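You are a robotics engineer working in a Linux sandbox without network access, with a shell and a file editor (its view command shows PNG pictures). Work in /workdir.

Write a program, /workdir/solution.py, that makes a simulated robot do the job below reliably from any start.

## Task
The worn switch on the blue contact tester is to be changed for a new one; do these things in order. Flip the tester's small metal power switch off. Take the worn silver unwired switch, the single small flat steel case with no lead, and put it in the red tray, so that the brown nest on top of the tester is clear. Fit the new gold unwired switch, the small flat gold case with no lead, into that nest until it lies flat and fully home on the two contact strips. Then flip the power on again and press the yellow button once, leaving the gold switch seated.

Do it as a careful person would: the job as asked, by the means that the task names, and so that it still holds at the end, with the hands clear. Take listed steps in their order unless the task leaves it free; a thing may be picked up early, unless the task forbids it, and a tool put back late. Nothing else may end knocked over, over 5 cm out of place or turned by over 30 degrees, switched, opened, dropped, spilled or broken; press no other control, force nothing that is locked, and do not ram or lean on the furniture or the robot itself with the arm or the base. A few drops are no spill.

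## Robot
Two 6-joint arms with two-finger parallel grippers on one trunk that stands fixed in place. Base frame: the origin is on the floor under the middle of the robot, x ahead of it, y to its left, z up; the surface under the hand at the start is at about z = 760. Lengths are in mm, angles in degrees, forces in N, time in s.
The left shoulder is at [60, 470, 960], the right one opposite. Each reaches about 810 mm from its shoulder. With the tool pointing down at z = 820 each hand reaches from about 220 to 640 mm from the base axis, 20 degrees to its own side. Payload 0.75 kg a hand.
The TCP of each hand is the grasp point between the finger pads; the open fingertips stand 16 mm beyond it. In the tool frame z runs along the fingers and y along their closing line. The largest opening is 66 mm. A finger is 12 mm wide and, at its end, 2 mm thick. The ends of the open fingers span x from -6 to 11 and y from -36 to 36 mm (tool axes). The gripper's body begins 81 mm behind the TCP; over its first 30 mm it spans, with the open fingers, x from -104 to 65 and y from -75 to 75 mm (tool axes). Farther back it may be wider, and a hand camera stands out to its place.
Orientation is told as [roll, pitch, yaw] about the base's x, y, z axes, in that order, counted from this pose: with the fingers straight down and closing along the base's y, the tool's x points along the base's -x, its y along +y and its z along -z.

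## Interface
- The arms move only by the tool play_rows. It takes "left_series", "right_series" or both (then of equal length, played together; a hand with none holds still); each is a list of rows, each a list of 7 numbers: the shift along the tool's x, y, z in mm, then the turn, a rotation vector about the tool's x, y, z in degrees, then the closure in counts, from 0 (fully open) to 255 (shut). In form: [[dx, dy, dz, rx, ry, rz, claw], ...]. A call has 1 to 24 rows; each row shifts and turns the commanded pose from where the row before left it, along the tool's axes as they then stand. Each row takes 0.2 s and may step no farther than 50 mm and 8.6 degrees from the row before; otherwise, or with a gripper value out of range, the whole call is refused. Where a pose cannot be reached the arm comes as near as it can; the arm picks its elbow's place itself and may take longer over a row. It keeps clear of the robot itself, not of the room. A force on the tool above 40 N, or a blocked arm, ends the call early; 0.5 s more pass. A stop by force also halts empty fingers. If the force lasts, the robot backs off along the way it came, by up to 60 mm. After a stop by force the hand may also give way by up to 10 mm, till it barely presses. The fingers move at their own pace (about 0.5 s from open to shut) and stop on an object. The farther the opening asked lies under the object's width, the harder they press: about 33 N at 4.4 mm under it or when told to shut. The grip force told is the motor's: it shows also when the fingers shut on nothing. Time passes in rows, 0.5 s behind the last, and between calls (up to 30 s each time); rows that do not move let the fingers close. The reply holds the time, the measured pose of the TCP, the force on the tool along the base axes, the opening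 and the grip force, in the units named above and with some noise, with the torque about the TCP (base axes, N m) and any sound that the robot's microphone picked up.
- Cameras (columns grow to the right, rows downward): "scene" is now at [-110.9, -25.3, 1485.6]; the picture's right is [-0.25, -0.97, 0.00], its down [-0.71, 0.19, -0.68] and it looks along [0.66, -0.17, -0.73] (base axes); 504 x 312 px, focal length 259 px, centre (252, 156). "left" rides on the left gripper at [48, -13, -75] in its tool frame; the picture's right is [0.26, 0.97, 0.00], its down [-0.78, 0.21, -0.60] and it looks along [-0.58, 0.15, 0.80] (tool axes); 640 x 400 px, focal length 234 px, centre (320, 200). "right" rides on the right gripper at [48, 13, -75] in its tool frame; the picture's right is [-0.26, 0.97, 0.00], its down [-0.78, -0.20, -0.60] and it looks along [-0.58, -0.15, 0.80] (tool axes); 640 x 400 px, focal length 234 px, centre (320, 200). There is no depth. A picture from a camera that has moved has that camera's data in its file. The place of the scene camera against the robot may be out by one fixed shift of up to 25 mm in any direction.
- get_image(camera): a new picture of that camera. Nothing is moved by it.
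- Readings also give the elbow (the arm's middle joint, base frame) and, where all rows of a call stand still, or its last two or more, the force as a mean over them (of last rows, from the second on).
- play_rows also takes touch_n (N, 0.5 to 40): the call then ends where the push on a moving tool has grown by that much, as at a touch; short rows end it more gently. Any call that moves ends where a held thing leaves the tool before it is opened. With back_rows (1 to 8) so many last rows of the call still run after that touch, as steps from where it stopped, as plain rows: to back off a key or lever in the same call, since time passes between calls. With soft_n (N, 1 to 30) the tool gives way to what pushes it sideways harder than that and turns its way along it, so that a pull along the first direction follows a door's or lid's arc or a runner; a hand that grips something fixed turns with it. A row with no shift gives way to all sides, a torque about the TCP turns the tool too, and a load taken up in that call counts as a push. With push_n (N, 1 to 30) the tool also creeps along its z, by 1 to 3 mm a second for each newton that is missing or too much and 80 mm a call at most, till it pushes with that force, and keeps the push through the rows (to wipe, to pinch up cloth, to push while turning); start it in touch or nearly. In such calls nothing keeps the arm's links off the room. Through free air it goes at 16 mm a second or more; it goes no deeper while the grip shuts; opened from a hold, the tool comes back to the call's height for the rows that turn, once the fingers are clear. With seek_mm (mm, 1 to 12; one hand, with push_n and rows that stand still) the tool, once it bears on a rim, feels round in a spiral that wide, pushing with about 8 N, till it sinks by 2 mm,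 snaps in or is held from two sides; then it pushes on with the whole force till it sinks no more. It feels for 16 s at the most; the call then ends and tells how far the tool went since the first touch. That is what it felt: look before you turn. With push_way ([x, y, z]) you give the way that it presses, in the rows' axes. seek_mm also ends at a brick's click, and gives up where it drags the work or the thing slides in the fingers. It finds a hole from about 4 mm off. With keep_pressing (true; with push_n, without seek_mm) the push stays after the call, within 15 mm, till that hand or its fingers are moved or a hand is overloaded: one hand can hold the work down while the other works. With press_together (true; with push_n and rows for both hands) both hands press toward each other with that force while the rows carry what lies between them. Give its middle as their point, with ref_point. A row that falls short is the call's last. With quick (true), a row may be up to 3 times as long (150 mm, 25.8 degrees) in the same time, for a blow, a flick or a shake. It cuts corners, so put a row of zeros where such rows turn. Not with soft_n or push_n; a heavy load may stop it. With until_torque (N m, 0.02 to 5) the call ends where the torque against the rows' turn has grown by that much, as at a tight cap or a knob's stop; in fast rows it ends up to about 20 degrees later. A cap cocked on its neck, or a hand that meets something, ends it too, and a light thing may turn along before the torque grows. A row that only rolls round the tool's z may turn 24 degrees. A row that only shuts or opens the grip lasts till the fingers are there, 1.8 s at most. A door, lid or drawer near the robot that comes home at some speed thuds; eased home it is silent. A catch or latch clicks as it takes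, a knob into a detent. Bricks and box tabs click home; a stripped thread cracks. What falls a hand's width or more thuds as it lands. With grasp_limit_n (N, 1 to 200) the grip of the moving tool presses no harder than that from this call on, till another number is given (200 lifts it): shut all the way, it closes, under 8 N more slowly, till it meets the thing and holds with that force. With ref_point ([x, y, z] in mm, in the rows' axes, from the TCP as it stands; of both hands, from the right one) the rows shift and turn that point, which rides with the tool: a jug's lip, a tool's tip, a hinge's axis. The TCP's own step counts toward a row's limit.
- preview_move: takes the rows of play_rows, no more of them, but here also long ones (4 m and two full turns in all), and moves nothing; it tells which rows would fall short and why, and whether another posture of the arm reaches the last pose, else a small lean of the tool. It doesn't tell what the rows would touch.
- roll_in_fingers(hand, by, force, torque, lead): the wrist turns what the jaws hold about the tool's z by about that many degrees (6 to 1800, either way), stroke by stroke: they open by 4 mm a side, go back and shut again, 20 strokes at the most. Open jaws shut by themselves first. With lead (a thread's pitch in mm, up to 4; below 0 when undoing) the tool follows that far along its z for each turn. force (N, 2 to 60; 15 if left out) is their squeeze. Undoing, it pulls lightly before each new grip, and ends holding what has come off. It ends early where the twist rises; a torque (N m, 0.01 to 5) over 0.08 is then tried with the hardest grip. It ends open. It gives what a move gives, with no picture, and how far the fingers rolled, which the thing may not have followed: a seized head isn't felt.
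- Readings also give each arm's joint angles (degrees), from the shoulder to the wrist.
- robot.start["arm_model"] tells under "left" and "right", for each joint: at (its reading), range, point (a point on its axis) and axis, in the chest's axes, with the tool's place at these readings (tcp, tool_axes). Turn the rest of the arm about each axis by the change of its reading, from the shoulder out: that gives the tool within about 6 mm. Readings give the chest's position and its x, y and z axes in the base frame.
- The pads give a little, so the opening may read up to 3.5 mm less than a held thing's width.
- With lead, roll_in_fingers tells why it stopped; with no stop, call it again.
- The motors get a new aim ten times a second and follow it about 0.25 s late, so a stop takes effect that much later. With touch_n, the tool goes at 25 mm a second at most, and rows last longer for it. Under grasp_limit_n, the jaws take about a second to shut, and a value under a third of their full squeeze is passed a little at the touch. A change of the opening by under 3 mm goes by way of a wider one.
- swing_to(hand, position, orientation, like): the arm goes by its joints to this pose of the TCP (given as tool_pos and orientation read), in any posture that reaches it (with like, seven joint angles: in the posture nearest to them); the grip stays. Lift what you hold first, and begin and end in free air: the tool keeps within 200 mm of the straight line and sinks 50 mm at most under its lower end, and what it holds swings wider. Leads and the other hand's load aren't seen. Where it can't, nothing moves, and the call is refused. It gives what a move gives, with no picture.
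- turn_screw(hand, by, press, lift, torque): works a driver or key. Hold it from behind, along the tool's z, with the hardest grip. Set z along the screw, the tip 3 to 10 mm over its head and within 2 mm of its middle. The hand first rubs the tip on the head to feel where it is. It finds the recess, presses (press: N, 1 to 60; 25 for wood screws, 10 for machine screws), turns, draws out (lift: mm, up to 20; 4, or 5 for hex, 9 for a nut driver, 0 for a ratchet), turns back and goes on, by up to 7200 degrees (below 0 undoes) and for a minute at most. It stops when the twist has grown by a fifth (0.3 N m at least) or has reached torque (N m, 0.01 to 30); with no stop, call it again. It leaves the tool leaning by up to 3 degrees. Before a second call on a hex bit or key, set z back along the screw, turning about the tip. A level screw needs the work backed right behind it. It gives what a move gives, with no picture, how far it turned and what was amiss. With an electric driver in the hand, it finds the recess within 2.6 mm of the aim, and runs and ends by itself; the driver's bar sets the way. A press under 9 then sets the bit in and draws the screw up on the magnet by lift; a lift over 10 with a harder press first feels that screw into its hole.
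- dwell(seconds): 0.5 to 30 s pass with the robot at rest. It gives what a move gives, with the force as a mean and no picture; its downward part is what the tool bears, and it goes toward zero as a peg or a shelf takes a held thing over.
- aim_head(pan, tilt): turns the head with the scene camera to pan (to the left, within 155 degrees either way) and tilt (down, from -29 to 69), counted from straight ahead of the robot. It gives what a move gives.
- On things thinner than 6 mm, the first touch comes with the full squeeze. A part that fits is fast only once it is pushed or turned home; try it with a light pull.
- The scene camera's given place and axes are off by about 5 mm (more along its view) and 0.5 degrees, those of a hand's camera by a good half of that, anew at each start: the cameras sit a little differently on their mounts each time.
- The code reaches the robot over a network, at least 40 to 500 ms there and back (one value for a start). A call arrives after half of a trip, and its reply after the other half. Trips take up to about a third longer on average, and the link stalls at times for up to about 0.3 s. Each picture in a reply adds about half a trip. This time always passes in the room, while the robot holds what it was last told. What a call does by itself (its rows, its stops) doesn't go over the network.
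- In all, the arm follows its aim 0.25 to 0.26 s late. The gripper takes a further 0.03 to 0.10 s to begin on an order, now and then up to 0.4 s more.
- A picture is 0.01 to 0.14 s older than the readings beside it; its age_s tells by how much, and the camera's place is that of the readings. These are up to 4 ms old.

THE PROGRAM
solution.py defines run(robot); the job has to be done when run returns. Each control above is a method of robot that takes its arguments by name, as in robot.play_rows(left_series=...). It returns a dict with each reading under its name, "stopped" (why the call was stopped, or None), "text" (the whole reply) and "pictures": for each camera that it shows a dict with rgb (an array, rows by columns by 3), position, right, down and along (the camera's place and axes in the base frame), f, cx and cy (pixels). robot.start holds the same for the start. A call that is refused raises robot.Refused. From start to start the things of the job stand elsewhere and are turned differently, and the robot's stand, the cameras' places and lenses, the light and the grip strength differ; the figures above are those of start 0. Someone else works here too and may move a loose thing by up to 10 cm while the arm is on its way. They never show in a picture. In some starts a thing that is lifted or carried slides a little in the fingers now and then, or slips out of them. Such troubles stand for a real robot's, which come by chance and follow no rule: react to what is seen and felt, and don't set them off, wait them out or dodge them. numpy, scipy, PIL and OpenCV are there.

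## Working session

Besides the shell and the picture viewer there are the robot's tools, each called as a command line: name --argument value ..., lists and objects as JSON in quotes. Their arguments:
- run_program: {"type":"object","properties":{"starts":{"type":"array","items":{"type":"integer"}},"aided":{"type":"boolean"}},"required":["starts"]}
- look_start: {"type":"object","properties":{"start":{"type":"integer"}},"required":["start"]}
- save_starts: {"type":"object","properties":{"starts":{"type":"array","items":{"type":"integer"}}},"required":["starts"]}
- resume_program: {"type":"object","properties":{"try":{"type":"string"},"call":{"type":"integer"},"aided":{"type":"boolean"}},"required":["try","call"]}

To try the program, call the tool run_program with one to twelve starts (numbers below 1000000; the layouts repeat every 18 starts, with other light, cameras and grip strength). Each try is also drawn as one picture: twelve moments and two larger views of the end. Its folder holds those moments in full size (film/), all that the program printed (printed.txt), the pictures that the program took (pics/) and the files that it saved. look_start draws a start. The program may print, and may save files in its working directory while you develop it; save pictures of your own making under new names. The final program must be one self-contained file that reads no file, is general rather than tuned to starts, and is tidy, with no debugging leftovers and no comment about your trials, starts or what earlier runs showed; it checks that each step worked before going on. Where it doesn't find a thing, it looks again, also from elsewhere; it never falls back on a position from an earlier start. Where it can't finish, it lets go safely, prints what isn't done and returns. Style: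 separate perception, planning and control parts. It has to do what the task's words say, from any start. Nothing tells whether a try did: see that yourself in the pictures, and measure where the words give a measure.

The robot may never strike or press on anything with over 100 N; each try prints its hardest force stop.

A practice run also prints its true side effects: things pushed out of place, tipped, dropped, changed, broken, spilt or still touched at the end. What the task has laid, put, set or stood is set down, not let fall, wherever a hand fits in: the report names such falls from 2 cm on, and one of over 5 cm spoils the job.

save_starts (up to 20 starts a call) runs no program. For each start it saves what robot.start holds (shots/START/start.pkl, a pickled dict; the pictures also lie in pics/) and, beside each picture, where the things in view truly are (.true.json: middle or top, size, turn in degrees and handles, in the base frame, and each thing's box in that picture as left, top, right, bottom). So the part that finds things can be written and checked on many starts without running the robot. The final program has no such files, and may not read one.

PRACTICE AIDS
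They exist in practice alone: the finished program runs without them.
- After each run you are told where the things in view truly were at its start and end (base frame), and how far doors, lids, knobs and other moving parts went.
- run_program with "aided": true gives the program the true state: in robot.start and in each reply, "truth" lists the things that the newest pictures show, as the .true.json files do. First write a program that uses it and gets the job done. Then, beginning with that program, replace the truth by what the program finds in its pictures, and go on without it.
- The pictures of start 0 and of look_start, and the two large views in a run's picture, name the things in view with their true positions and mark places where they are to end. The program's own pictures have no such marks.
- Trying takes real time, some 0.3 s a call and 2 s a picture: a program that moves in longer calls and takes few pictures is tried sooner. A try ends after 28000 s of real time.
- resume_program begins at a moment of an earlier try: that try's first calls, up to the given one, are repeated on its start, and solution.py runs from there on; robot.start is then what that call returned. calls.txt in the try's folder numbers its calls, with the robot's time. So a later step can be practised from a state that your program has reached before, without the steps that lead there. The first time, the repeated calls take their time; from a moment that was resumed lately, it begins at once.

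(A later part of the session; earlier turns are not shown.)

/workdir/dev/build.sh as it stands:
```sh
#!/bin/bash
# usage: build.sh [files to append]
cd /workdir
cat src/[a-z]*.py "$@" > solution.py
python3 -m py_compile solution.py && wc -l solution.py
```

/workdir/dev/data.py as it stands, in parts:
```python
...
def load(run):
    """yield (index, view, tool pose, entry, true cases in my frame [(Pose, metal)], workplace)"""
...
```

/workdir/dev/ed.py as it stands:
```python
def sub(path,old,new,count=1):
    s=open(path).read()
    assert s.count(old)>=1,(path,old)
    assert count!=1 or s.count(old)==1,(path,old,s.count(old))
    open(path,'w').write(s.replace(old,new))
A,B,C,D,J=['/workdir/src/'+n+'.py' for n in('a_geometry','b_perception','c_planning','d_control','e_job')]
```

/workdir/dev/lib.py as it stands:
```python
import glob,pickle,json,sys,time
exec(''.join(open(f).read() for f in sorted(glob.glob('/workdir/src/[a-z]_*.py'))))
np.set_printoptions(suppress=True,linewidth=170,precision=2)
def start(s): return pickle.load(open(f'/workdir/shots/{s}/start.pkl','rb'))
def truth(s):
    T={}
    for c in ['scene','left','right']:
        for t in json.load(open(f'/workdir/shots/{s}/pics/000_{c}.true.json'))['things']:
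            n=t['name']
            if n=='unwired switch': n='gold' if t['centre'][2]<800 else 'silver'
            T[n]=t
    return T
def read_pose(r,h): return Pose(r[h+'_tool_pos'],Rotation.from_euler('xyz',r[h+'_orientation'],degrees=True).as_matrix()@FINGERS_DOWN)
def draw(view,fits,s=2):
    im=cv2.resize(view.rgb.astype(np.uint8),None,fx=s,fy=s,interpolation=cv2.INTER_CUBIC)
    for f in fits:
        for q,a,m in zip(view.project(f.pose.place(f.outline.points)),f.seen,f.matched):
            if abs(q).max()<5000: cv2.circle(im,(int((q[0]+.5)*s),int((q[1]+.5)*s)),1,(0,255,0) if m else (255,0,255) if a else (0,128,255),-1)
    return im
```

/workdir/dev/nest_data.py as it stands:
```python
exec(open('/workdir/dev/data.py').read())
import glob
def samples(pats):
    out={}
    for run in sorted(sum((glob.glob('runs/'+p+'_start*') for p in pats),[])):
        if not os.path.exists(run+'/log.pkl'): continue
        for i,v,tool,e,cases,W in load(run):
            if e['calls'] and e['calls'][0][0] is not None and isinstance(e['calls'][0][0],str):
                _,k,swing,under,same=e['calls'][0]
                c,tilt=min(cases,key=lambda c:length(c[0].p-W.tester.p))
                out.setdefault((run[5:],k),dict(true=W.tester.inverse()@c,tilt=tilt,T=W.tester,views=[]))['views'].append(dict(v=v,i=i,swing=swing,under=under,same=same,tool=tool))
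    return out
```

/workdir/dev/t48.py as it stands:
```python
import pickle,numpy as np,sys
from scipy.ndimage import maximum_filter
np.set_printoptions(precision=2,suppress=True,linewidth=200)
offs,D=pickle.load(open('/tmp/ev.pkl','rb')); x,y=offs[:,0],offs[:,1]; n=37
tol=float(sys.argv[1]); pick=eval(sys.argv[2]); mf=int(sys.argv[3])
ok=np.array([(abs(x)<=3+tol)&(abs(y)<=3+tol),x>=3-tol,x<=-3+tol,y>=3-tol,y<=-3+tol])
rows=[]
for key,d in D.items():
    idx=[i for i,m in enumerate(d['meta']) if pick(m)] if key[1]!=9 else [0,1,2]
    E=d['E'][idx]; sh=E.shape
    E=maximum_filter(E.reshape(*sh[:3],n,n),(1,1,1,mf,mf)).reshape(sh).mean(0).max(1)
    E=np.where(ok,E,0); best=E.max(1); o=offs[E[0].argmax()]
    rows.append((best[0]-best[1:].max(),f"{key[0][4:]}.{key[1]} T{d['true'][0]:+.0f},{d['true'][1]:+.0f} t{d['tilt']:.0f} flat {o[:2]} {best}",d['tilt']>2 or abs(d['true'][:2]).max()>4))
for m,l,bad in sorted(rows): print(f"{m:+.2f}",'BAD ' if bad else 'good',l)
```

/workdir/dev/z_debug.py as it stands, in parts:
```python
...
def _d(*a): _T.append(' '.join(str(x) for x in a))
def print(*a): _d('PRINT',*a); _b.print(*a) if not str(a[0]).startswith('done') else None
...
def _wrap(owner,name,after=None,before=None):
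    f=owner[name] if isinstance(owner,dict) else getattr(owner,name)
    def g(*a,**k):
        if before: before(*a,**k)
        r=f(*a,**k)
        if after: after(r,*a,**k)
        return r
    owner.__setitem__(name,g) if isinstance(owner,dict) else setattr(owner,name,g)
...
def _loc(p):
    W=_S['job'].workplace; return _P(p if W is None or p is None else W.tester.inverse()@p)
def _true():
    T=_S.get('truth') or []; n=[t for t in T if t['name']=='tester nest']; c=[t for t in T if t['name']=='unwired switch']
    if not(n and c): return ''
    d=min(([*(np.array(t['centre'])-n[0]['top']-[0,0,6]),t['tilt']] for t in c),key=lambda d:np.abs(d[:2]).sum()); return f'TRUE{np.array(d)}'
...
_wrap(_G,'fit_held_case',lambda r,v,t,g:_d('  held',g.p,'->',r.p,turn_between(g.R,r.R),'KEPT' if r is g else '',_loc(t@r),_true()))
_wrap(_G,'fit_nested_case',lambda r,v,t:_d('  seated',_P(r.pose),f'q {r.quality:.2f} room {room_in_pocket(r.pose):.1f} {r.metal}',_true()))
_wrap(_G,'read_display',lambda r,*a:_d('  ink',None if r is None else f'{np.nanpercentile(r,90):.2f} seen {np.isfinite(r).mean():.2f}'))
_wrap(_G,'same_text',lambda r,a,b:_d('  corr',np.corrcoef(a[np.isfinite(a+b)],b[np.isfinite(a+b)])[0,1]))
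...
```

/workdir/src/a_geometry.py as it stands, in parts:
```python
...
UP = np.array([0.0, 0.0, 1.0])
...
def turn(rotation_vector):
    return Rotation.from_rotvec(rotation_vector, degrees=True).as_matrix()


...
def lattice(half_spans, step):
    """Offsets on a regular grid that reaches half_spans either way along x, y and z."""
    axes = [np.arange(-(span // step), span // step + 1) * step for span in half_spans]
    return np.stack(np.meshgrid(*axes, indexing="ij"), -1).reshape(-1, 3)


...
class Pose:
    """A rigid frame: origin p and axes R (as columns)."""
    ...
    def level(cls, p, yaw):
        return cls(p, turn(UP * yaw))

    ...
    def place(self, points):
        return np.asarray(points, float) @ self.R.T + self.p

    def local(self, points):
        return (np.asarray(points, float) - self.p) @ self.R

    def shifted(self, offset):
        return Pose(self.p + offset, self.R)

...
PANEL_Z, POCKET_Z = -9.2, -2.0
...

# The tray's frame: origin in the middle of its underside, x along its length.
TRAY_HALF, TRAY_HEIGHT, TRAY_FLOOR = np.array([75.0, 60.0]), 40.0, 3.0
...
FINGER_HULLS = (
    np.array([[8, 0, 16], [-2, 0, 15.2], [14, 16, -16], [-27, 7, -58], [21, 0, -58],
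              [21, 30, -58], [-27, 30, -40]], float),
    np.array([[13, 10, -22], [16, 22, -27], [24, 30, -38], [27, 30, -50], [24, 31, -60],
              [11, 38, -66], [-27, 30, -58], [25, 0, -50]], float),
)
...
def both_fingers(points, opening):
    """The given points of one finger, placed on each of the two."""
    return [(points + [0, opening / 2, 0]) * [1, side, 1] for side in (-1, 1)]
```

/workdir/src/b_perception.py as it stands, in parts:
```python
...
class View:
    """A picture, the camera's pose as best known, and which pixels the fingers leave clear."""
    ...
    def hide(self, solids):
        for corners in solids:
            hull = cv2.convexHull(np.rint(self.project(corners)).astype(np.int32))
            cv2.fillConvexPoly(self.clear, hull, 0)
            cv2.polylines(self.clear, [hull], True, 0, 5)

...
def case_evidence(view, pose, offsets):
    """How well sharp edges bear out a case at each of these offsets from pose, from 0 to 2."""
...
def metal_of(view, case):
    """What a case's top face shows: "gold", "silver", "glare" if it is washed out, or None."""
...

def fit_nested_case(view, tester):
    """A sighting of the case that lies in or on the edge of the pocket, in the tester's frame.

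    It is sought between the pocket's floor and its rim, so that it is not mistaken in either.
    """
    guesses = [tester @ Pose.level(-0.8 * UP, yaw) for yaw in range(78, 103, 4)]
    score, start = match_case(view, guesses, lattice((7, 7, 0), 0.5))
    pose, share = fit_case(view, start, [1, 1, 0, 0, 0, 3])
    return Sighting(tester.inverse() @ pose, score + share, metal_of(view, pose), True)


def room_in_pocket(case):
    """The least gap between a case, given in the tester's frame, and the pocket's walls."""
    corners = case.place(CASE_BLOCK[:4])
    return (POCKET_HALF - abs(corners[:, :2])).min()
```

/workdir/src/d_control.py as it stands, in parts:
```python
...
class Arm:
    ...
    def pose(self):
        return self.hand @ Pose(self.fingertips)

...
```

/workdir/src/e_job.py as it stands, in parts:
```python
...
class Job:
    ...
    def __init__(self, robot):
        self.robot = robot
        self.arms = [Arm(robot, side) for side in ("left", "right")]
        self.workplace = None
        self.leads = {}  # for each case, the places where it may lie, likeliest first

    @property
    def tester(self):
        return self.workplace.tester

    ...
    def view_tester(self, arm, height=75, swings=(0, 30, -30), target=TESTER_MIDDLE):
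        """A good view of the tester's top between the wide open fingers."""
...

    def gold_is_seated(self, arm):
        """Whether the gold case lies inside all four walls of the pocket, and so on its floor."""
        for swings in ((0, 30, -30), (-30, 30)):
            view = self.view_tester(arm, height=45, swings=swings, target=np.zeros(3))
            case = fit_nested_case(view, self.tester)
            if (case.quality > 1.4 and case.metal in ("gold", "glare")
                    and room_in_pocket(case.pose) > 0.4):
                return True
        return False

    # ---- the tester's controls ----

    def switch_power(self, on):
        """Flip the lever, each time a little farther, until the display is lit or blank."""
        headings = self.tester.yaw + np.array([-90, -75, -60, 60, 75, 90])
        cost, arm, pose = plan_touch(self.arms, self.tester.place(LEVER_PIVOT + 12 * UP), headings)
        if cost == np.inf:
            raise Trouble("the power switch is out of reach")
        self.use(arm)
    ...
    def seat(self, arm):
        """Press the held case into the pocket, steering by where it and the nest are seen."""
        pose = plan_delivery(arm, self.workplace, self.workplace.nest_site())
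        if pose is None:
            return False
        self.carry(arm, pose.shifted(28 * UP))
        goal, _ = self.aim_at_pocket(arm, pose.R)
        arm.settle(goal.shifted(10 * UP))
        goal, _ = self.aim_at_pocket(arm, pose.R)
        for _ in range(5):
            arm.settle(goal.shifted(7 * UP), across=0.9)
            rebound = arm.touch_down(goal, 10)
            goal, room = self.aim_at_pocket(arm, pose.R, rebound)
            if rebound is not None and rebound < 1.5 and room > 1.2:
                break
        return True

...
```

```bash
cd /workdir && cat src/c_planning.py src/d_control.py
```

```text
# ======================================================================================
# Planning
# ======================================================================================

TRAVEL_Z = BENCH_Z + 115.0
GRASP_OPENING = 48.0
LEANS = (0, 8, 16, 24, 32)
MOST_CROWDING, AWKWARD = 100.0, 60.0  # on the scale of the costs below

# Where a case may be set down: spots for the middle of its underside, each with a cost, the
# yaws that it may have there, and by how much it may tilt as it touches down.
Site = namedtuple("Site", "spots yaws tilts")
Option = namedtuple("Option", "cost arm pose")


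class Chain:
    """The kinematics of one arm, in the frame of its motors' readings."""

    USED = [0, 1, 3, 4, 5, 6]

    def __init__(self, start, side):
        model = start["arm_model"][side]
        chest = Pose(start["chest position"], np.array(start["chest axes"], float).T)
        axes = np.array(model["axis"], float)[self.USED] @ chest.R.T
        self.axes = axes / length(axes)[:, None]
        self.points = chest.place(model["point"])[self.USED]
        self.home = np.array(model["at"], float)[self.USED]
        tool_axes = Rotation.from_matrix(np.array(model["tool_axes"], float).T).as_matrix()
        self.tool = chest @ Pose(model["tcp"], tool_axes)
        self.shoulder, elbow, wrist = self.points[[1, 2, 4]]
        self.wrist = self.tool.local(wrist)
        self.arm_length = length(elbow - self.shoulder) + length(wrist - elbow)

    def forward(self, joints):
        """The tool's pose and its Jacobian (mm and degrees per degree)."""
        carried, axes, points = Pose([0, 0, 0]), [], []
        for axis, point, R in zip(self.axes, self.points,
                                  turn(self.axes * (joints - self.home)[:, None])):
            axes.append(carried.R @ axis)
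            points.append(carried.place(point))
            carried = carried @ Pose(point - R @ point, R)
        tool = carried @ self.tool
        return tool, np.hstack([np.radians(np.cross(axes, tool.p - points)), axes]).T

    def spare_reach(self, pose):
        return self.arm_length - length(pose.place(self.wrist) - self.shoulder)

    def within_reach(self, pose):
        """The pose, drawn in towards the shoulder if it would stretch the arm too far."""
        outwards = pose.place(self.wrist) - self.shoulder
        return pose.shifted(outwards / length(outwards) * min(0, self.spare_reach(pose) - 6))

    def inverse(self, pose, guess):
        """The joints near guess that give this pose."""
        joints = np.array(guess, float)
        for _ in range(40):
            tool, jacobian = self.forward(joints)
            error = tool.displacement_to(pose)
            if abs(error).max() < 0.02:
                break
            step = np.linalg.solve(jacobian.T @ jacobian + 1e-4 * np.eye(6), jacobian.T @ error)
            joints += step / max(1.0, abs(step).max() / 20)
        return wrap(joints)

    def posture(self, pose):
        """The joints for a pose with the elbow up and the forearm hardly rolled."""
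        guess = self.home.copy()
        guess[0] += self.axes[0, 2] * wrap(self.outwards(pose) - self.outwards(self.tool))
        guess[5] += bearing(self.forward(guess)[0].R[:, 1]) - bearing(pose.R[:, 1])
        return self.inverse(self.within_reach(pose), guess)

    def outwards(self, pose):
        return bearing(pose.place(self.wrist) - self.shoulder)


class Workplace:
    """What stands on the bench, as far as it bears on where cases lie and hands fit."""

    def __init__(self, tester, tray, clutter):
        self.tester, self.tray = tester, tray
        self.clutter = cKDTree(clutter[:, :2])

    def over_tester(self, points, margin=0.0):
        return between(self.tester.local(points), HOUSING_X, HOUSING_Y, margin)

    def over_nest(self, points, margin=0.0):
        return (abs(self.tester.local(points)[..., :2]) < NEST_HALF + margin).all(-1)

    def over_tray(self, points, margin=0.0):
        return (abs(self.tray.local(points)[..., :2]) < TRAY_HALF + margin).all(-1)

    def over_pocket(self, point):
        """Whether a case that has its middle here lies about in the pocket."""
        return abs(self.tester.local(point)[:2]).max() < 4.5

    def in_clutter(self, points, margin):
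        return np.less(self.clutter.query(points[..., :2])[0], margin)

    def support(self, point):
        """Height of what a case would lie on at this point, leaving the pocket aside."""
        if self.over_tester(point):
            return self.tester.p[2] + (0 if self.over_nest(point) else PANEL_Z)
        return BENCH_Z + (TRAY_FLOOR if self.over_tray(point) else 0)

    def relief(self, points, margin):
        """Height of the tallest obstacle within margin of each point."""
        local, rim = self.tester.local(points), self.tester.p[2]
        tray_walls = self.over_tray(points, margin) & ~self.over_tray(points, -7 - margin)
        lever_top = rim + LEVER_PIVOT[2] + LEVER_LENGTH
        obstacles = [
            (length((local - LEVER_PIVOT)[..., :2]) < 9 + margin, lever_top),
            (between(local, HEATER_X, HEATER_Y, margin), rim + HEATER_Z),
            (length((local - BUTTON_TOP)[..., :2]) < 12 + margin, rim),
            (self.over_nest(points, margin), rim),
            (self.over_tester(points, margin), rim + PANEL_Z),
            (tray_walls, BENCH_Z + TRAY_HEIGHT)]
        return np.select(*zip(*obstacles), BENCH_Z)

    def open_floor(self, point, margin=0.0):
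        """Whether a point lies over the bench or the tray's floor, this far from all walls."""
        return (self.relief(point, margin) <= BENCH_Z
                and self.tester.local(point)[0] > BENCH_FRONT_X + margin)

    def crowding(self, points):
        """A cost for how far these points of a hand reach into or near other things."""
        depths = [np.clip(self.relief(points, margin) - points[:, 2], 0, 10).max()
                  for margin in (4, 9, 16)]
        wires = self.in_clutter(points, 10) & (points[:, 2] < BENCH_Z + 75)
        return np.dot(depths, [20, 4, 1]) + 150 * wires.mean()

    def nest_site(self):
        yaws = self.tester.yaw + np.array([90, 270])
        return Site([(self.tester.place(POCKET_Z * UP), 0)], yaws, [0])

    def tray_site(self):
        offsets = lattice((1, 1, 0), 1.0) * [30, 16, 0]
        spots = list(zip(self.tray.place(offsets + TRAY_FLOOR * UP), length(offsets) / 4))
        return Site(spots, np.arange(0, 360, 30), [0, -12, 12])

    def handover_site(self, other_case):
        """Free spots of the bench between the two arms."""
        points = lattice((45, 105, 0), 15.0) + [345, 15, BENCH_Z]
        room = np.minimum(self.clutter.query(points[:, :2])[0], length(points - other_case))
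        costs = np.maximum(0, 80 - room) + abs(points[:, 1]) / 10 + abs(points[:, 0] - 335) / 5
        for margin in (20, 40, 60, 80):
            costs += 25 * (self.over_tray(points, margin) | self.over_tester(points, margin))
        return Site([(points[index], 0) for index in np.argsort(costs)[:2]], [90, 270], [0])


def hand_points(opening):
    """Points of the fingers and the gripper's body, in the tool's frame."""
    edges = [TIP + share * (FINGER_HULLS[0][2:] - TIP) for share in (0.15, 0.3, 0.5, 0.75, 1)]
    finger = np.vstack([FINGER_HULLS[0][:2] + [0, 2, 0], *edges, FINGER_HULLS[1]])
    return np.vstack([*both_fingers(finger, opening), GRIPPER_BODY])


SHUT_HAND, RELEASING_HAND = hand_points(0.0), hand_points(32.0)
GRASPING_HAND = np.vstack([hand_points(GRASP_OPENING), RELEASING_HAND, SIGHT_LINE])


def stance(point, heading, lean):
    """The tool's pose with the fingertips' lowest edge on the level of point and centred there.

    The camera is behind the fingers as seen along heading, the closing line is level and across
    it, and the fingertips lean ahead by lean.
    """
    axes = turn(UP * heading) @ turn([0, -lean, 0]) @ FINGERS_DOWN
    return Pose(point + UP * TIP_HALF_WIDTH * abs(axes[2, 0]) - axes @ TIP, axes)


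def heading_of(pose):
    return wrap(bearing(pose.R[:, 1]) - 90)


def raised(pose):
    """The pose drawn back along the fingers until they are clear of everything on the bench."""
    shortfall = max(0.0, TRAVEL_Z - pose.place(TIP)[2])
    return pose.shifted(pose.R[:, 2] * shortfall / pose.R[2, 2])


def trunk_gap(pose):
    """How much nearer to the robot's trunk a hand at this pose could come."""
    return pose.place([0, 0, -120])[0] - np.interp(abs(heading_of(pose)), (0, 40), (212, 234))


def strain(arm, pose):
    """A cost for a posture: a stretched arm is unsteady, and a leaning or turned hand sees less."""
    reading = arm.as_reading(pose)
    spare, gap = arm.chain.spare_reach(reading), trunk_gap(reading)
    roll = abs(wrap(heading_of(pose) - arm.chain.outwards(reading)))
    if spare < 12 or gap < 0 or roll > 150:
        return np.inf
    return (max(0, 65 - spare, spare - 270) ** 2 / 40 + max(0, 20 - gap) + pose.tilt ** 2 / 50
            + heading_of(pose) ** 2 / 800 + roll / 15)


def cheapest(options):
    return min(options, key=lambda option: option.cost, default=Option(np.inf, None, None))


def plan_setting_down(arm, workplace, site, twist, lean):
    """How to set down a case that was gripped with this lean and twist (heading less its yaw)."""
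    options = []
    for (spot, cost), yaw, tilt in product(site.spots, site.yaws, site.tilts):
        if 0 <= lean + tilt <= LEANS[-1] + 1:
            pose = stance(spot, yaw + twist, lean + tilt)
            options.append(Option(cost + abs(tilt) / 2 + strain(arm, pose), arm, pose))
    best = cheapest([])
    for cost, _, pose in sorted(options, key=lambda option: option.cost):
        if cost < best.cost:
            crowding = workplace.crowding(pose.place(RELEASING_HAND))
            best = cheapest([best, Option(cost + crowding, arm, pose)])
    return best


def plan_delivery(arm, workplace, site):
    """The tool's pose that sets the case in this arm's hand down at a site, or None."""
    hand = arm.load.inverse()
    pose = plan_setting_down(arm, workplace, site, heading_of(hand), min(hand.tilt, LEANS[-1])).pose
    if pose is None:
        return None
    return pose.shifted(pose.R @ (TIP - arm.load.p) - UP * TIP_HALF_WIDTH * abs(pose.R[2, 0]))


def plan_grasp(arms, workplace, case, site, shunned=(), skews=(0,)):
    """The arm and grasp that best take a case to a site.

    Shunned grasps have failed before; skews are the angles at which the pads may meet the case.
    """
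    options = []
    for skew, lean, arm, twist in product(skews, LEANS, arms, (0, 90, 180, 270)):
        pose = stance(np.r_[case.p[:2], workplace.support(case.p)], case.yaw + twist + skew, lean)
        failures = sum(length(turn_between(pose.R, axes)) < 30 for axes in shunned)
        cost = strain(arm, pose) + 40 * failures + 8 * abs(skew)
        if cost < cheapest(options).cost:
            crowding = workplace.crowding(pose.place(GRASPING_HAND))
            cost += crowding if crowding < MOST_CROWDING else np.inf
        if cost < cheapest(options).cost:
            cost += plan_setting_down(arm, workplace, site, twist, lean).cost
            options.append(Option(cost, arm, pose))
    return cheapest(options)


def plan_transfer(arms, workplace, case, goal, handover, shunned):
    """A grasp and a site: the goal itself, or the handover site if going direct is too awkward."""
    direct = plan_grasp(arms, workplace, case, goal, shunned)
    if direct.cost > AWKWARD:
        stopover = plan_grasp(arms, workplace, case, handover, shunned, (0, -15, 15, -30, 30, 45))
        onward = plan_grasp(arms, workplace, Pose.level(handover.spots[0][0], 90), goal)
        if stopover.cost + onward.cost + 30 < direct.cost:
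            return stopover, handover
    return direct, goal


def plan_toppling(arms, workplace, case):
    """Where the shut fingertips best begin a stroke across a case that stands on its edge; the
    stroke ends as far beyond the case."""
    options = []
    for arm, way, heading, lean in product(arms, (-22, 22), range(-90, 91, 15), LEANS):
        ends = [stance(case.place([0, side * way, 9]), heading, lean) for side in (-1, 1)]
        cost = max(strain(arm, pose) for pose in ends)
        if cost < cheapest(options).cost:
            crowding = max(workplace.crowding(pose.place(SHUT_HAND)) for pose in ends)
            if crowding < MOST_CROWDING:
                options.append(Option(cost + crowding, arm, ends[0]))
    return cheapest(options)


def search_pattern(leads):
    """Points to look at for a lost thing: the leads, round the first, then all over the bench."""
    leads = np.array(leads)
    likely = leads[distinct_best(-np.arange(len(leads)), leads, 4, 30.0)]
    around = leads[0] + np.array([[55, 0, 0], [-70, 0, 0], [20, 90, 0], [20, -90, 0], [110, 0, 0]])
    everywhere = lattice((70, 280, 0), 70.0)[::2] + [340, 30, BENCH_Z]
    return [*likely, *around, *sorted(everywhere, key=lambda point: length(point - leads[0]))]


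def plan_vantage(arms, target, height, swing=0.0, holding=False):
    """A pose this high over target from which the camera sees it between the open fingers, or
    beneath what they hold; swing turns the view for a look from elsewhere."""
    options = []
    for arm, lean, heading in product(arms, range(0, 51, 10), range(-60, 61, 15)):
        pose = stance(target, heading, lean)
        sight = pose.R @ (TIP + [30 if holding else 6, 0, 0] - arm.camera)
        pose = pose.shifted(sight * max(height, TRAVEL_Z - target[2]) / sight[2])
        pose = pose.shifted([max(0, 15 - trunk_gap(arm.as_reading(pose))), 0, 0])
        options.append(Option(strain(arm, pose) + abs(heading - swing) / 2.5, arm, pose))
    return cheapest(options)


def plan_touch(arms, point, headings):
    """The easiest way to bring the fingertips to a point, with one of these headings."""
    poses = [stance(point, heading, lean) for heading in headings for lean in range(0, 41, 5)]
    return cheapest(Option(strain(arm, pose), arm, pose) for arm in arms for pose in poses)


# ======================================================================================
# Control
# ======================================================================================

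class Calibration:
    """How an arm's true pose departs from its readings, learnt from sightings of the tester.

    The unknowns are the zeros of the six joints, the camera's seat on the hand and the place of
    the shoulder.  An error is a shift and a turn of the hand, in base axes.
    """

    SPREAD = np.array([2.5, 0.5, 0.5, 2, 2, 2, 2, 2, 2, 0.3, 0.3, 0.3, 18, 18, 2])
    NOISE = np.array([1, 1, 1, 0.25, 0.25, 0.25])

    def __init__(self, chain):
        self.chain, self.sightings = chain, []
        self.unknowns, self.covariance = np.zeros(15), np.diag(self.SPREAD ** 2)
        self.remainder = np.zeros(6)

    def sensitivity(self, joints):
        tool, jacobian = self.chain.forward(joints)
        return np.hstack([jacobian, np.kron(np.eye(2), tool.R), np.eye(6, 3)])

    def error(self, joints):
        return self.sensitivity(joints) @ self.unknowns + self.remainder

    def doubt(self, joints):
        """How far (mm) the hand may truly be from where it is reckoned to be."""
        gain = self.sensitivity(joints)[:3]
        return min(45.0, 3 + 2.5 * np.trace(gain @ self.covariance @ gain.T) ** 0.5)

    def learn(self, joints, error):
        """Fit the unknowns anew to all sightings, giving little weight to stray ones."""
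        self.sightings.append((self.sensitivity(joints) / self.NOISE[:, None], error / self.NOISE))
        gains, errors = map(np.array, zip(*self.sightings))
        weights = np.ones(len(errors))
        for _ in range(5):
            self.covariance = np.linalg.inv(np.einsum("n,nij,nik", weights, gains, gains)
                                            + np.diag(self.SPREAD ** -2))
            self.unknowns = self.covariance @ np.einsum("n,nij,ni", weights, gains, errors)
            weights = 1 / (1 + ((gains @ self.unknowns - errors) ** 2).mean(1) / 2)
        self.remainder += error - self.error(joints)


class Arm:
    """One arm: its true pose as far as the pictures have told it, and moves in that frame."""

    def __init__(self, robot, side):
        self.robot, self.side = robot, side
        self.chain = Chain(robot.start, side)
        self.calibration = Calibration(self.chain)
        self.clicks = 0
        self.take_in(robot.start)
        self.aim, self.closure = self.joints, 0
        self.load, self.origin = None, None
        self.fingertips = np.zeros(3)
        self.mount = self.reading.inverse() @ camera_pose(robot.start["pictures"][side])
        self.portraits = [robot.start["pictures"][side]["rgb"]]
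        self.rest = stance(np.array([270, self.chain.shoulder[1] * 0.75, BENCH_Z + 280]), 0, 0)

    # ---- what is known of the arm ----

    def take_in(self, reply):
        angles = Rotation.from_euler("xyz", reply[f"{self.side}_orientation"], degrees=True)
        self.reading = Pose(reply[f"{self.side}_tool_pos"], angles.as_matrix() @ FINGERS_DOWN)
        self.joints = self.chain.inverse(
            self.reading, np.array(reply[f"{self.side}_joint angles"])[Chain.USED])
        self.error = self.calibration.error(self.joints)
        self.opening, self.force = reply[f"{self.side}_width"], reply[f"{self.side}_force"]
        self.clicks += "click" in str(reply.get("heard"))

    @property
    def hand(self):
        """The frame that carries the camera; the fingers stand a little off it."""
        return self.reading.displaced(self.error)

    @property
    def pose(self):
        return self.hand @ Pose(self.fingertips)

    @property
    def camera(self):
        return self.mount.p - self.fingertips

    @property
    def holding(self):
        return self.closure == 255 and self.opening > 3.0

    @property
    def parked(self):
        return length(self.pose.p - self.rest.p) < 40

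    def as_reading(self, pose):
        """The reading that stands for a true pose, going by the error in the present posture."""
        return (pose @ Pose(-self.fingertips)).displaced(-self.error)

    def reading_at(self, pose):
        """The reading that stands for a true pose, going by the error in the posture there."""
        error = self.calibration.error(self.chain.posture(self.as_reading(pose)))
        return (pose @ Pose(-self.fingertips)).displaced(-error)

    def correct(self, correction):
        """Learn from a correction that carries the hand from its reckoned pose to its true one."""
        self.error = self.reading.displacement_to(correction @ self.hand)
        self.calibration.learn(self.joints, self.error)

    def correct_height(self, rise):
        self.calibration.remainder[2] += rise
        self.error = self.calibration.error(self.joints)

    def look(self):
        """A view from the hand's camera; the first few also tell how it sits to the fingers."""
        calibrating = self.closure == 0 and len(self.portraits) < 5
        if calibrating:
            self.take_in(self.robot.dwell(seconds=1.0))
        picture = self.robot.get_image(camera=self.side)["pictures"][self.side]
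        if calibrating:
            self.calibrate(picture)
        self.reading = camera_pose(picture) @ self.mount.inverse()
        view = View(picture, self.hand @ self.mount)
        view.hide([self.pose.place(finger) for hull in FINGER_HULLS
                   for finger in both_fingers(hull, self.opening)])
        return view

    def calibrate(self, picture):
        """In the mean of several pictures the room blurs while the open fingers stay sharp."""
        self.portraits.append(picture["rgb"])
        blend = View({**picture, "rgb": np.mean(self.portraits, axis=0)}, self.mount)
        fingers, share = fit_fingers(blend, Pose([0, 0, 0]), FULL_OPENING)
        if share > 0.7:
            self.fingertips = fingers.place(TIP) - TIP

    # ---- moves ----

    def leverage(self, joints):
        """How far the tool sinks (mm) for a degree of the shoulder."""
        return -self.chain.forward(joints)[1][2, 1]

    def sinking(self, depth):
        """The turn of the shoulder alone that lowers the tool by depth."""
        return np.array([0, depth / self.leverage(self.joints), 0, 0, 0, 0])

    def within_backlash(self, slack, joints):
        """Friction holds each joint up to so far behind its command; most of all the shoulder,
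        and the more so the farther it reaches."""
        most = np.array([0.14, 0.6 + self.leverage(joints) / 17.5, 0.5, 0.13, 0.24, 0.18])
        return np.clip(slack, -most, most)

    def play(self, rows):
        """Play rows; False if they were cut short."""
        for first in range(0, len(rows), 24):
            series = [[*map(float, row), self.closure] for row in rows[first:first + 24]]
            reply = self.robot.play_rows(**{f"{self.side}_series": series})
            self.take_in(reply)
            if reply["stopped"] or any("out of reach" in key for key in reply):
                self.aim = self.joints
                return False
        return True

    def command(self, aims, pressing=False):
        """Lead the motors' aim through these joint postures; False if it was cut short."""
        poses = [self.chain.forward(aim)[0] for aim in (self.aim, *aims)]
        self.aim = aims[-1]
        whole = self.play([row for step in zip(poses, poses[1:]) for row in rows_between(*step)])
        if not pressing:
            self.aim = self.joints + self.within_backlash(self.aim - self.joints, self.joints)
        return whole

    def trace(self, goals):
        """Joint postures along straight lines through the goals, slowing into each."""
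        path, here, joints = [], self.reading, self.joints
        for goal in goals:
            end = self.chain.posture(goal)
            count = max(length(goal.p - here.p) / 28, abs(end - joints).max() / 6)
            shares = np.linspace(0, 1, int(count) + 2)[1:]
            if count > 0.5:
                shares = np.r_[shares[:-1], 1 - np.array([0.4, 0.1, 0]) / len(shares)]
            for share in shares:
                guess = joints + share * (end - joints)
                pose = Pose(here.p + share * (goal.p - here.p), self.chain.forward(guess)[0].R)
                path.append(self.chain.inverse(self.chain.within_reach(pose), guess))
            here, joints = goal, end
        return path

    def move(self, *goals, press=0.0):
        """Go through the goals in one sweep, taking up the joints' backlash on the way.

        With press the shoulder is then told to sink so many mm more, which the soft arm turns
        into about as many newtons on what it meets.
        """
        joints, slack, aims = self.joints, self.aim - self.joints, []
        for posture in self.trace([self.reading_at(goal) for goal in goals]):
            slack = self.within_backlash(slack, posture) + 12 * (posture - joints)
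            joints, slack = posture, self.within_backlash(slack, posture)
            aims.append(joints + slack)
        if press:
            aims.append(aims[-1] + self.sinking(press))
        return self.command(aims, pressing=press > 0)

    def nudge(self, goal):
        """Make a small correction without the shoulder, whose friction lets it move only in
        jumps of several mm; the tool's lean gives a little instead."""
        target, weights = self.as_reading(goal), np.array([1, 1, 1, 0.4, 0.4, 0.4])
        error = self.reading.displacement_to(target)
        jacobian = self.chain.forward(self.joints)[1] * [1, 0, 1, 1, 1, 1]
        step = np.linalg.lstsq(weights[:, None] * jacobian, weights * error, rcond=None)[0]
        return self.command([self.joints + step + self.within_backlash(12 * step, self.joints)])

    def settle(self, goal, across=1.5, upright=2.5):
        """Move to a goal and correct until the tool is within these distances of it; False if
        the arm was stopped."""
        for _ in range(6):
            miss = self.pose.p - goal.p
            far = length(miss) > 8 or length(turn_between(self.pose.R, goal.R)) > 3
            if not far and length(miss[:2]) <= across and abs(miss[2]) <= upright:
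                break
            if not (self.move if far else self.nudge)(goal):
                return False
        return True

    def travel(self, goal):
        """Go to a goal over everything on the bench; False if the arm was stopped on the way."""
        here = self.pose
        if length((goal.p - here.p)[:2]) < 15 and length(turn_between(here.R, goal.R)) < 12:
            return self.move(goal)
        return self.move(*[raised(end) for end in (here, goal) if raised(end).p[2] > end.p[2] + 5],
                         goal)

    def touch_down(self, goal, doubt):
        """Sink to a goal, and up to doubt (mm) beyond, until something bears the tool, then ease
        off; returns by how much the tool has risen again, or None if nothing bore it."""
        borne = False
        for depth in np.arange(0, doubt + 1, 5.0):
            lower = goal.shifted(-depth * UP)
            if not self.move(lower, press=6.0):
                break
            height, borne = self.pose.p[2], self.force[2] > 24
            if not borne and height > lower.p[2] - 2.5:
                self.command([self.aim + self.sinking(6.0)], pressing=True)
                borne = self.pose.p[2] > height - 1.5
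            if borne:
                break
        lowest = self.pose.p[2]
        self.command([self.joints])
        return max(0.0, self.pose.p[2] - lowest) if borne else None

    def grip(self, opening):
        closure = round(255 * (1 - opening / FULL_OPENING))
        if closure != self.closure:
            self.closure = closure
            self.play([np.zeros(6)])

    def park(self):
        for _ in range(3):
            if not self.parked:
                self.travel(self.rest)


def rows_between(start, end):
    """The fewest rows (without closure) that take a command from one pose to another."""
    twist = Rotation.from_matrix(start.R.T @ end.R).as_rotvec(degrees=True)
    count = 1 + int(max(length(end.p - start.p) / 49, length(twist) / 8.5))
    return [np.r_[(end.p - start.p) @ start.R @ turn(twist * step / count), twist] / count
            for step in range(count)]
```

```bash
cd /workdir && ls -la /tmp/ev.pkl; python3 dev/t48.py 0.5 'lambda m:m[1]==0' 2; sed -n 170,212p src/b_perception.py
```

```text
-rw-r--r-- 1 agent agent 30157419 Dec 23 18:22 /tmp/ev.pkl
-0.47 BAD  start26.5 T+4,-8 t0 flat [-1.5  1. ] [0.76 1.12 0.75 0.72 1.23]
-0.45 BAD  start26.7 T+5,-8 t0 flat [ 3.5 -3.5] [0.74 1.14 0.74 0.71 1.19]
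-0.38 BAD  start21.5 T+4,-2 t10 flat [ 3.5 -2. ] [0.91 1.29 0.53 0.72 1.22]
-0.37 BAD  start21.2 T+5,-1 t10 flat [ 3.5 -1. ] [0.93 1.3  0.52 1.   1.13]
-0.21 BAD  start36.6 T+2,-7 t6 flat [ 3.  -3.5] [0.76 0.94 0.68 0.55 0.97]
-0.20 BAD  start26.6 T+3,-6 t6 flat [ 2.5 -3.5] [0.99 1.17 0.73 0.72 1.19]
-0.19 BAD  start26.4 T+5,+3 t10 flat [3.5 3. ] [1.16 1.35 0.67 1.26 0.73]
-0.19 BAD  start36.2 T+5,-0 t11 flat [3.5 0. ] [1.01 1.2  0.55 1.02 0.89]
-0.16 BAD  start17.6 T+2,-5 t5 flat [ 2.  -3.5] [0.94 1.09 0.69 0.6  1.05]
-0.15 BAD  start17.2 T+5,-2 t10 flat [ 3. -2.] [1.09 1.24 0.64 0.95 1.16]
-0.04 BAD  start36.4 T+2,+3 t5 flat [3.5 3.5] [1.06 1.08 0.63 1.11 0.64]
-0.04 good start17.5 T+3,-3 t0 flat [ 2. -3.] [1.07 1.04 0.75 0.82 1.11]
-0.04 BAD  start37.9 T-3,+0 t10 flat [-1.5 -1. ] [1.07 0.9  1.11 0.96 0.91]
-0.04 BAD  start21.6 T+0,-5 t5 flat [ 1.  -3.5] [1.1  1.03 0.94 0.56 1.14]
-0.03 BAD  start21.4 T+0,+4 t5 flat [1.5 3.5] [1.11 1.12 0.84 1.14 0.54]
-0.02 good start36.5 T+3,-3 t0 flat [ 3.  -3.5] [1.03 1.05 0.72 0.67 1.01]
-0.01 BAD  start17.4 T+2,+3 t5 flat [2.5 2.5] [1.12 1.13 0.72 1.1  0.63]
-0.00 good start17.0 T-3,+0 t0 flat [-3.  0.] [1.05 0.96 1.02 1.06 0.82]
+0.00 good start26.0 T-3,-0 t0 flat [-3.  -0.5] [1.18 1.03 1.18 1.1  0.88]
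+0.01 good start26.1 T+3,-2 t0 flat [ 3.  -2.5] [1.16 1.15 0.78 0.81 1.12]
+0.01 BAD  start17.3 T-5,+1 t10 flat [-2.5  1. ] [1.08 0.85 1.07 1.03 0.82]
+0.02 BAD  start17.7 T+0,-5 t5 flat [ 0.5 -3.5] [1.1  1.02 0.91 0.61 1.08]
+0.02 good start26.2 T+3,-0 t0 flat [ 2.5 -1. ] [1.16 1.14 0.82 1.07 0.98]
+0.02 good start17.1 T+0,+0 t0 flat [ 0.  -0.5] [1.13 1.05 0.94 1.11 0.86]
+0.03 good start36.7 T-1,-2 t0 flat [-0.5 -3. ] [1.1  0.9  0.92 0.78 1.08]
+0.04 good start36.0 T-2,-1 t0 flat [-1.  -2.5] [1.12 0.91 0.96 0.78 1.08]
+0.04 BAD  start21.7 T-1,-3 t5 flat [ 0. -3.] [1.19 1.02 1.05 0.67 1.15]
+0.04 BAD  start26.3 T-4,+1 t10 flat [-2.  1.] [1.27 0.92 1.23 1.16 0.91]
+0.07 good start36.3 T-2,+1 t0 flat [-2.  -0.5] [1.15 0.89 1.09 0.99 0.85]
+0.08 good start36.1 T-2,+1 t0 flat [-1.5  0. ] [1.11 0.88 1.03 0.95 0.8 ]
+0.11 good start21.0 T-3,+0 t0 flat [-2.  -0.5] [1.4  0.91 1.22 1.29 1.04]
+0.12 good start21.1 T-1,+0 t0 flat [-1.  -0.5] [1.27 1.04 1.11 1.15 1.13]
+0.18 good start21.3 T-2,-1 t0 flat [-2.  -1.5] [1.39 1.   1.21 1.12 1.21]


def distinct_best(scores, places, count, apart):
    """Indices of up to count top scores whose places lie apart from one another."""
    scores, chosen = np.array(scores, float), []
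    while len(chosen) < count and np.isfinite(scores).any():
        chosen.append(int(np.nanargmax(scores)))
        scores[length(places - places[chosen[-1]]) < apart] = np.nan
    return chosen


def plan_view(view, height, pitch):
    """The bench as seen from above at this height: places, log colours and what is in sight."""
    xs, ys = np.arange(150, 800, pitch), np.arange(-550, 550, pitch)
    places = np.stack(np.meshgrid(xs, ys, [height], indexing="ij"), -1)[:, :, 0]
    pixels = view.project(places)
    return places, view.sample(view.log, pixels), view.sees(pixels)


def find_spots(view, height, tint, size, count):
    """Places at this height where a patch of about this size stands out in this tint."""
    places, colours, seen = plan_view(view, height, size / 8)
    value = colours @ np.float32(tint)
    relief = cv2.GaussianBlur(value, (0, 0), 2.0) - cv2.GaussianBlur(value, (0, 0), 7.0)
    peaks = (relief == maximum_filter(relief, 7)) & seen & (relief > 0.02)
    return places[peaks][np.argsort(-relief[peaks])[:count]]


# ---- the fingers ---------------------------------------------------------------------

def fit_fingers(view, tool, opening):
    """Where the open fingers are in a view whose camera was placed by the nominal mount.

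    Returns their pose and the share of their outline that lies on edges.
    """
    parts = [Part(corners, PLAIN) for corners in both_fingers(FINGER_END, opening)]
    outline = trace_outline(view, tool, parts, 4)
    outline = Outline(*(column[outline.points[:, 2] > -9.4] for column in outline))
    offsets = lattice((10, 10, 10), 1.0) @ tool.R.T
    evidence = probe(view, tool, outline, offsets, 0.7, full=0.4)
    scores = np.nanmean(evidence, 1) - 0.0005 * length(offsets) ** 2
    best = None
    for index in distinct_best(scores, offsets, 6, 3.0):
```

```bash
cd /workdir && cp -r src src_bak_029 && cat > /tmp/e1.py <<'EOF'
exec(open('/workdir/dev/ed.py').read())
s=open(B).read()
a=s.index('def fit_nested_case'); b=s.index('def room_in_pocket')
new='''def fit_nested_case(views, tester, rest, spans):
    """The score and pose of the case that several views of the nest bear out best, among those
    that lie within spans of rest, a pose in the tester's frame."""
    offsets = lattice((*spans, 0), 0.5) @ tester.R.T
    guesses = [tester @ rest @ Pose.level(np.zeros(3), yaw) for yaw in range(82, 99, 4)]
    evidence = np.array([[case_evidence(view, guess, offsets) for guess in guesses]
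                         for view in views])
    maps = evidence.reshape(len(views), len(guesses), round(4 * spans[0]) + 1, -1)
    scores = maximum_filter(maps, (1, 1, 2, 2)).mean(0).reshape(len(guesses), -1)
    guess, offset = np.unravel_index(scores.argmax(), scores.shape)
    return scores.max(), guesses[guess].shifted(offsets[offset])


def seating_margin(views, tester):
    """By how much views of the nest favour a gold case flat on the pocket's floor over one that
    leans on a wall.  Near a wall the two look alike, so a flat case counts for less there."""
    flat, case = fit_nested_case(views, tester, Pose(POCKET_Z * UP), (3.5, 3.5))
    if flat < 0.9 or not {metal_of(view, case) for view in views} & {"gold", "glare"}:
        return -np.inf
    leaning = max(fit_nested_case(views, tester, *rest)[0] for rest in LEANING_RESTS)
    return flat - leaning - 0.03 * abs(tester.local(case.p)[:2]).max()


'''
open(B,'w').write(s[:a]+new+s[b:])
sub(A,'''# The tray's frame''','''# A case with one edge on a wall of the pocket: its pose in the tester's frame, but for its yaw,
# and how far from there it may lie along x and y.
LEANING_RESTS = [rest for way in (-1, 1) for rest in (
    (Pose([5.5 * way, 0, -1.35], turn([0, -10 * way, 0])), (3, 8)),
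    (Pose([0, 5.5 * way, -1.0], turn([5 * way, 0, 0])), (8, 3)))]

# The tray's frame''')
s=open(J).read()
a=s.index('    def gold_is_seated'); b=s.index("    # ---- the tester's controls")
new='''    def gold_is_seated(self, arm):
        """Whether the gold case is seen, from three sides, to lie flat on the pocket's floor."""
        views = [self.view_tester(arm, 45, (swing, swing / 2, 0), np.zeros(3))
                 for swing in (0, -50, 50)]
        return seating_margin(views, self.tester) > 0

'''
open(J,'w').write(s[:a]+new+s[b:])
s=open('/workdir/dev/z_debug.py').read()
a=s.index("_wrap(_G,'fit_nested_case'"); b=s.index("_wrap(_G,'read_display'")
new='''_wrap(_G,'fit_nested_case',lambda r,v,t,*a:_d('  nested',_loc(r[1]),f'{r[0]:.2f}'))
_wrap(_G,'seating_margin',lambda r,v,t:_d(f'  seated room {r:.2f}',_true()))
'''
open('/workdir/dev/z_debug.py','w').write(s[:a]+new+s[b:])
EOF
python3 /tmp/e1.py && dev/build.sh dev/z_debug.py && head -30 dev/data.py && cat > dev/t49.py <<'EOF'
exec(open('/workdir/dev/nest_data.py').read())
import time
S=samples(sys.argv[1:])
L=pickle.load(open('runs/028_start37/log.pkl','rb')); T=Pose(*pickle.load(open('runs/028_start37/tester.pkl','rb')))
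vs=[]
for i in (22,23,24):
    e=L[i]; v=View(dict(rgb=e['rgb'],f=e['f'],cx=e['c'][0]+.5,cy=e['c'][1]+.5),Pose(*e['pose'])); tool=v.pose@Pose(*e['tool_cam'])
    v.hide([tool.place(f) for h in FINGER_HULLS for f in both_fingers(h,e['opening'])]); vs.append(dict(v=v,swing=0,under=0,same=True))
S[('028_start37',9)]=dict(true=Pose([-3,0,-1]),tilt=10,T=T,views=vs)
rows=[]; t=time.time()
for key,s in S.items():
    m=seating_margin([w['v'] for w in s['views'] if w['under']==0],s['T'])
    rows.append((m,f"{key[0][4:]}.{key[1]} T{s['true'].p[0]:+.0f},{s['true'].p[1]:+.0f} t{s['tilt']:.0f}",s['tilt']>2 or abs(s['true'].p[:2]).max()>4))
print((time.time()-t)/len(S))
for m,l,bad in sorted(rows): print(f"{m:+.3f}",'BAD ' if bad else 'good',l)
EOF
python3 dev/t49.py 029
```

```text
1863 solution.py
exec(open('/workdir/dev/lib.py').read())
import os
def load(run):
    """yield (index, view, tool pose, entry, true cases in my frame [(Pose, metal)], workplace)"""
    L=pickle.load(open(run+'/log.pkl','rb')); T=Pose(*pickle.load(open(run+'/tester.pkl','rb')))
    nest=next(t for e in L for t in (e['truth'] or []) if t['name']=='tester nest')
    M=T@Pose.level(np.array(nest['top'])+[0,0,2],nest['yaw']+90).inverse()
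    tray=None
    for i,e in enumerate(L):
        v=View(dict(rgb=e['rgb'],f=e['f'],cx=e['c'][0]+.5,cy=e['c'][1]+.5),Pose(*e['pose']))
        tool=v.pose@Pose(*e['tool_cam'])
        v.hide([tool.place(f) for h in FINGER_HULLS for f in both_fingers(h,e['opening'])])
        cases=[(M@Pose.level(np.array(t['centre'])-[0,0,4],t['yaw']),t['tilt']) for t in e['truth'] if t['name']=='unwired switch']
        for t in e['truth']:
            if t['name']=='parts tray': tray=M@Pose.level(np.array(t['centre'])-[0,0,20],t['yaw'])
        yield i,v,tool,e,cases,Workplace(T,tray or Pose([0,-900,760]),np.zeros((1,3)))
0.4207030137379964
-inf BAD  start17.6 T+2,-5 t5
-inf BAD  start26.5 T+4,-8 t0
-inf BAD  start26.7 T+5,-8 t0
-inf BAD  start36.6 T+2,-7 t6
-0.481 BAD  start21.5 T+4,-2 t10
-0.475 BAD  start21.2 T+5,-1 t10
-0.332 BAD  start26.6 T+3,-6 t6
-0.291 BAD  start36.2 T+5,-0 t11
-0.290 BAD  start26.4 T+5,+3 t10
-0.245 BAD  start17.2 T+5,-2 t10
-0.168 BAD  start21.6 T+0,-5 t5
-0.148 BAD  start17.7 T+0,-5 t5
-0.140 BAD  start36.4 T+2,+3 t5
-0.135 BAD  start21.4 T+0,+4 t5
-0.133 good start17.5 T+3,-3 t0
-0.116 good start36.5 T+3,-3 t0
-0.091 good start26.1 T+3,-2 t0
-0.086 good start26.0 T-3,-0 t0
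-0.085 BAD  start17.4 T+2,+3 t5
-0.082 BAD  start37.9 T-3,+0 t10
-0.077 good start17.0 T-3,+0 t0
-0.065 BAD  start17.3 T-5,+1 t10
-0.064 good start36.7 T-1,-2 t0
-0.058 good start26.2 T+3,-0 t0
-0.049 BAD  start21.7 T-1,-3 t5
-0.035 good start36.0 T-2,-1 t0
-0.017 BAD  start26.3 T-4,+1 t10
+0.007 good start36.3 T-2,+1 t0
+0.020 good start17.1 T+0,+0 t0
+0.036 good start36.1 T-2,+1 t0
+0.106 good start21.0 T-3,+0 t0
+0.108 good start21.1 T-1,+0 t0
+0.118 good start21.3 T-2,-1 t0
```

```bash
cd /workdir && cat > /tmp/e2.py <<'EOF'
exec(open('/workdir/dev/ed.py').read())
sub(J,'''        """Whether the gold case is seen, from three sides, to lie flat on the pocket's floor."""
''','''        """Whether the gold case is seen, from three sides, to lie flat on the pocket's floor; the
        more often it has been felt to go home, the less the views have to prove."""
''')
sub(J,'''        return seating_margin(views, self.tester) > 0
''','''        return seating_margin(views, self.tester) > -0.02 * np.clip(self.seatings - 1, 0, 4)
''')
sub(J,'''likeliest first

    @property''','''likeliest first
        self.seatings = 0

    @property''')
sub(J,'''            if rebound is not None and rebound < 1.5 and room > 1.2:
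                break''','''            if rebound is not None and rebound < 1.5 and room > 1.2:
                self.seatings += 1
                break''')
EOF
python3 /tmp/e2.py && dev/build.sh dev/z_debug.py
```

```text
1866 solution.py
```

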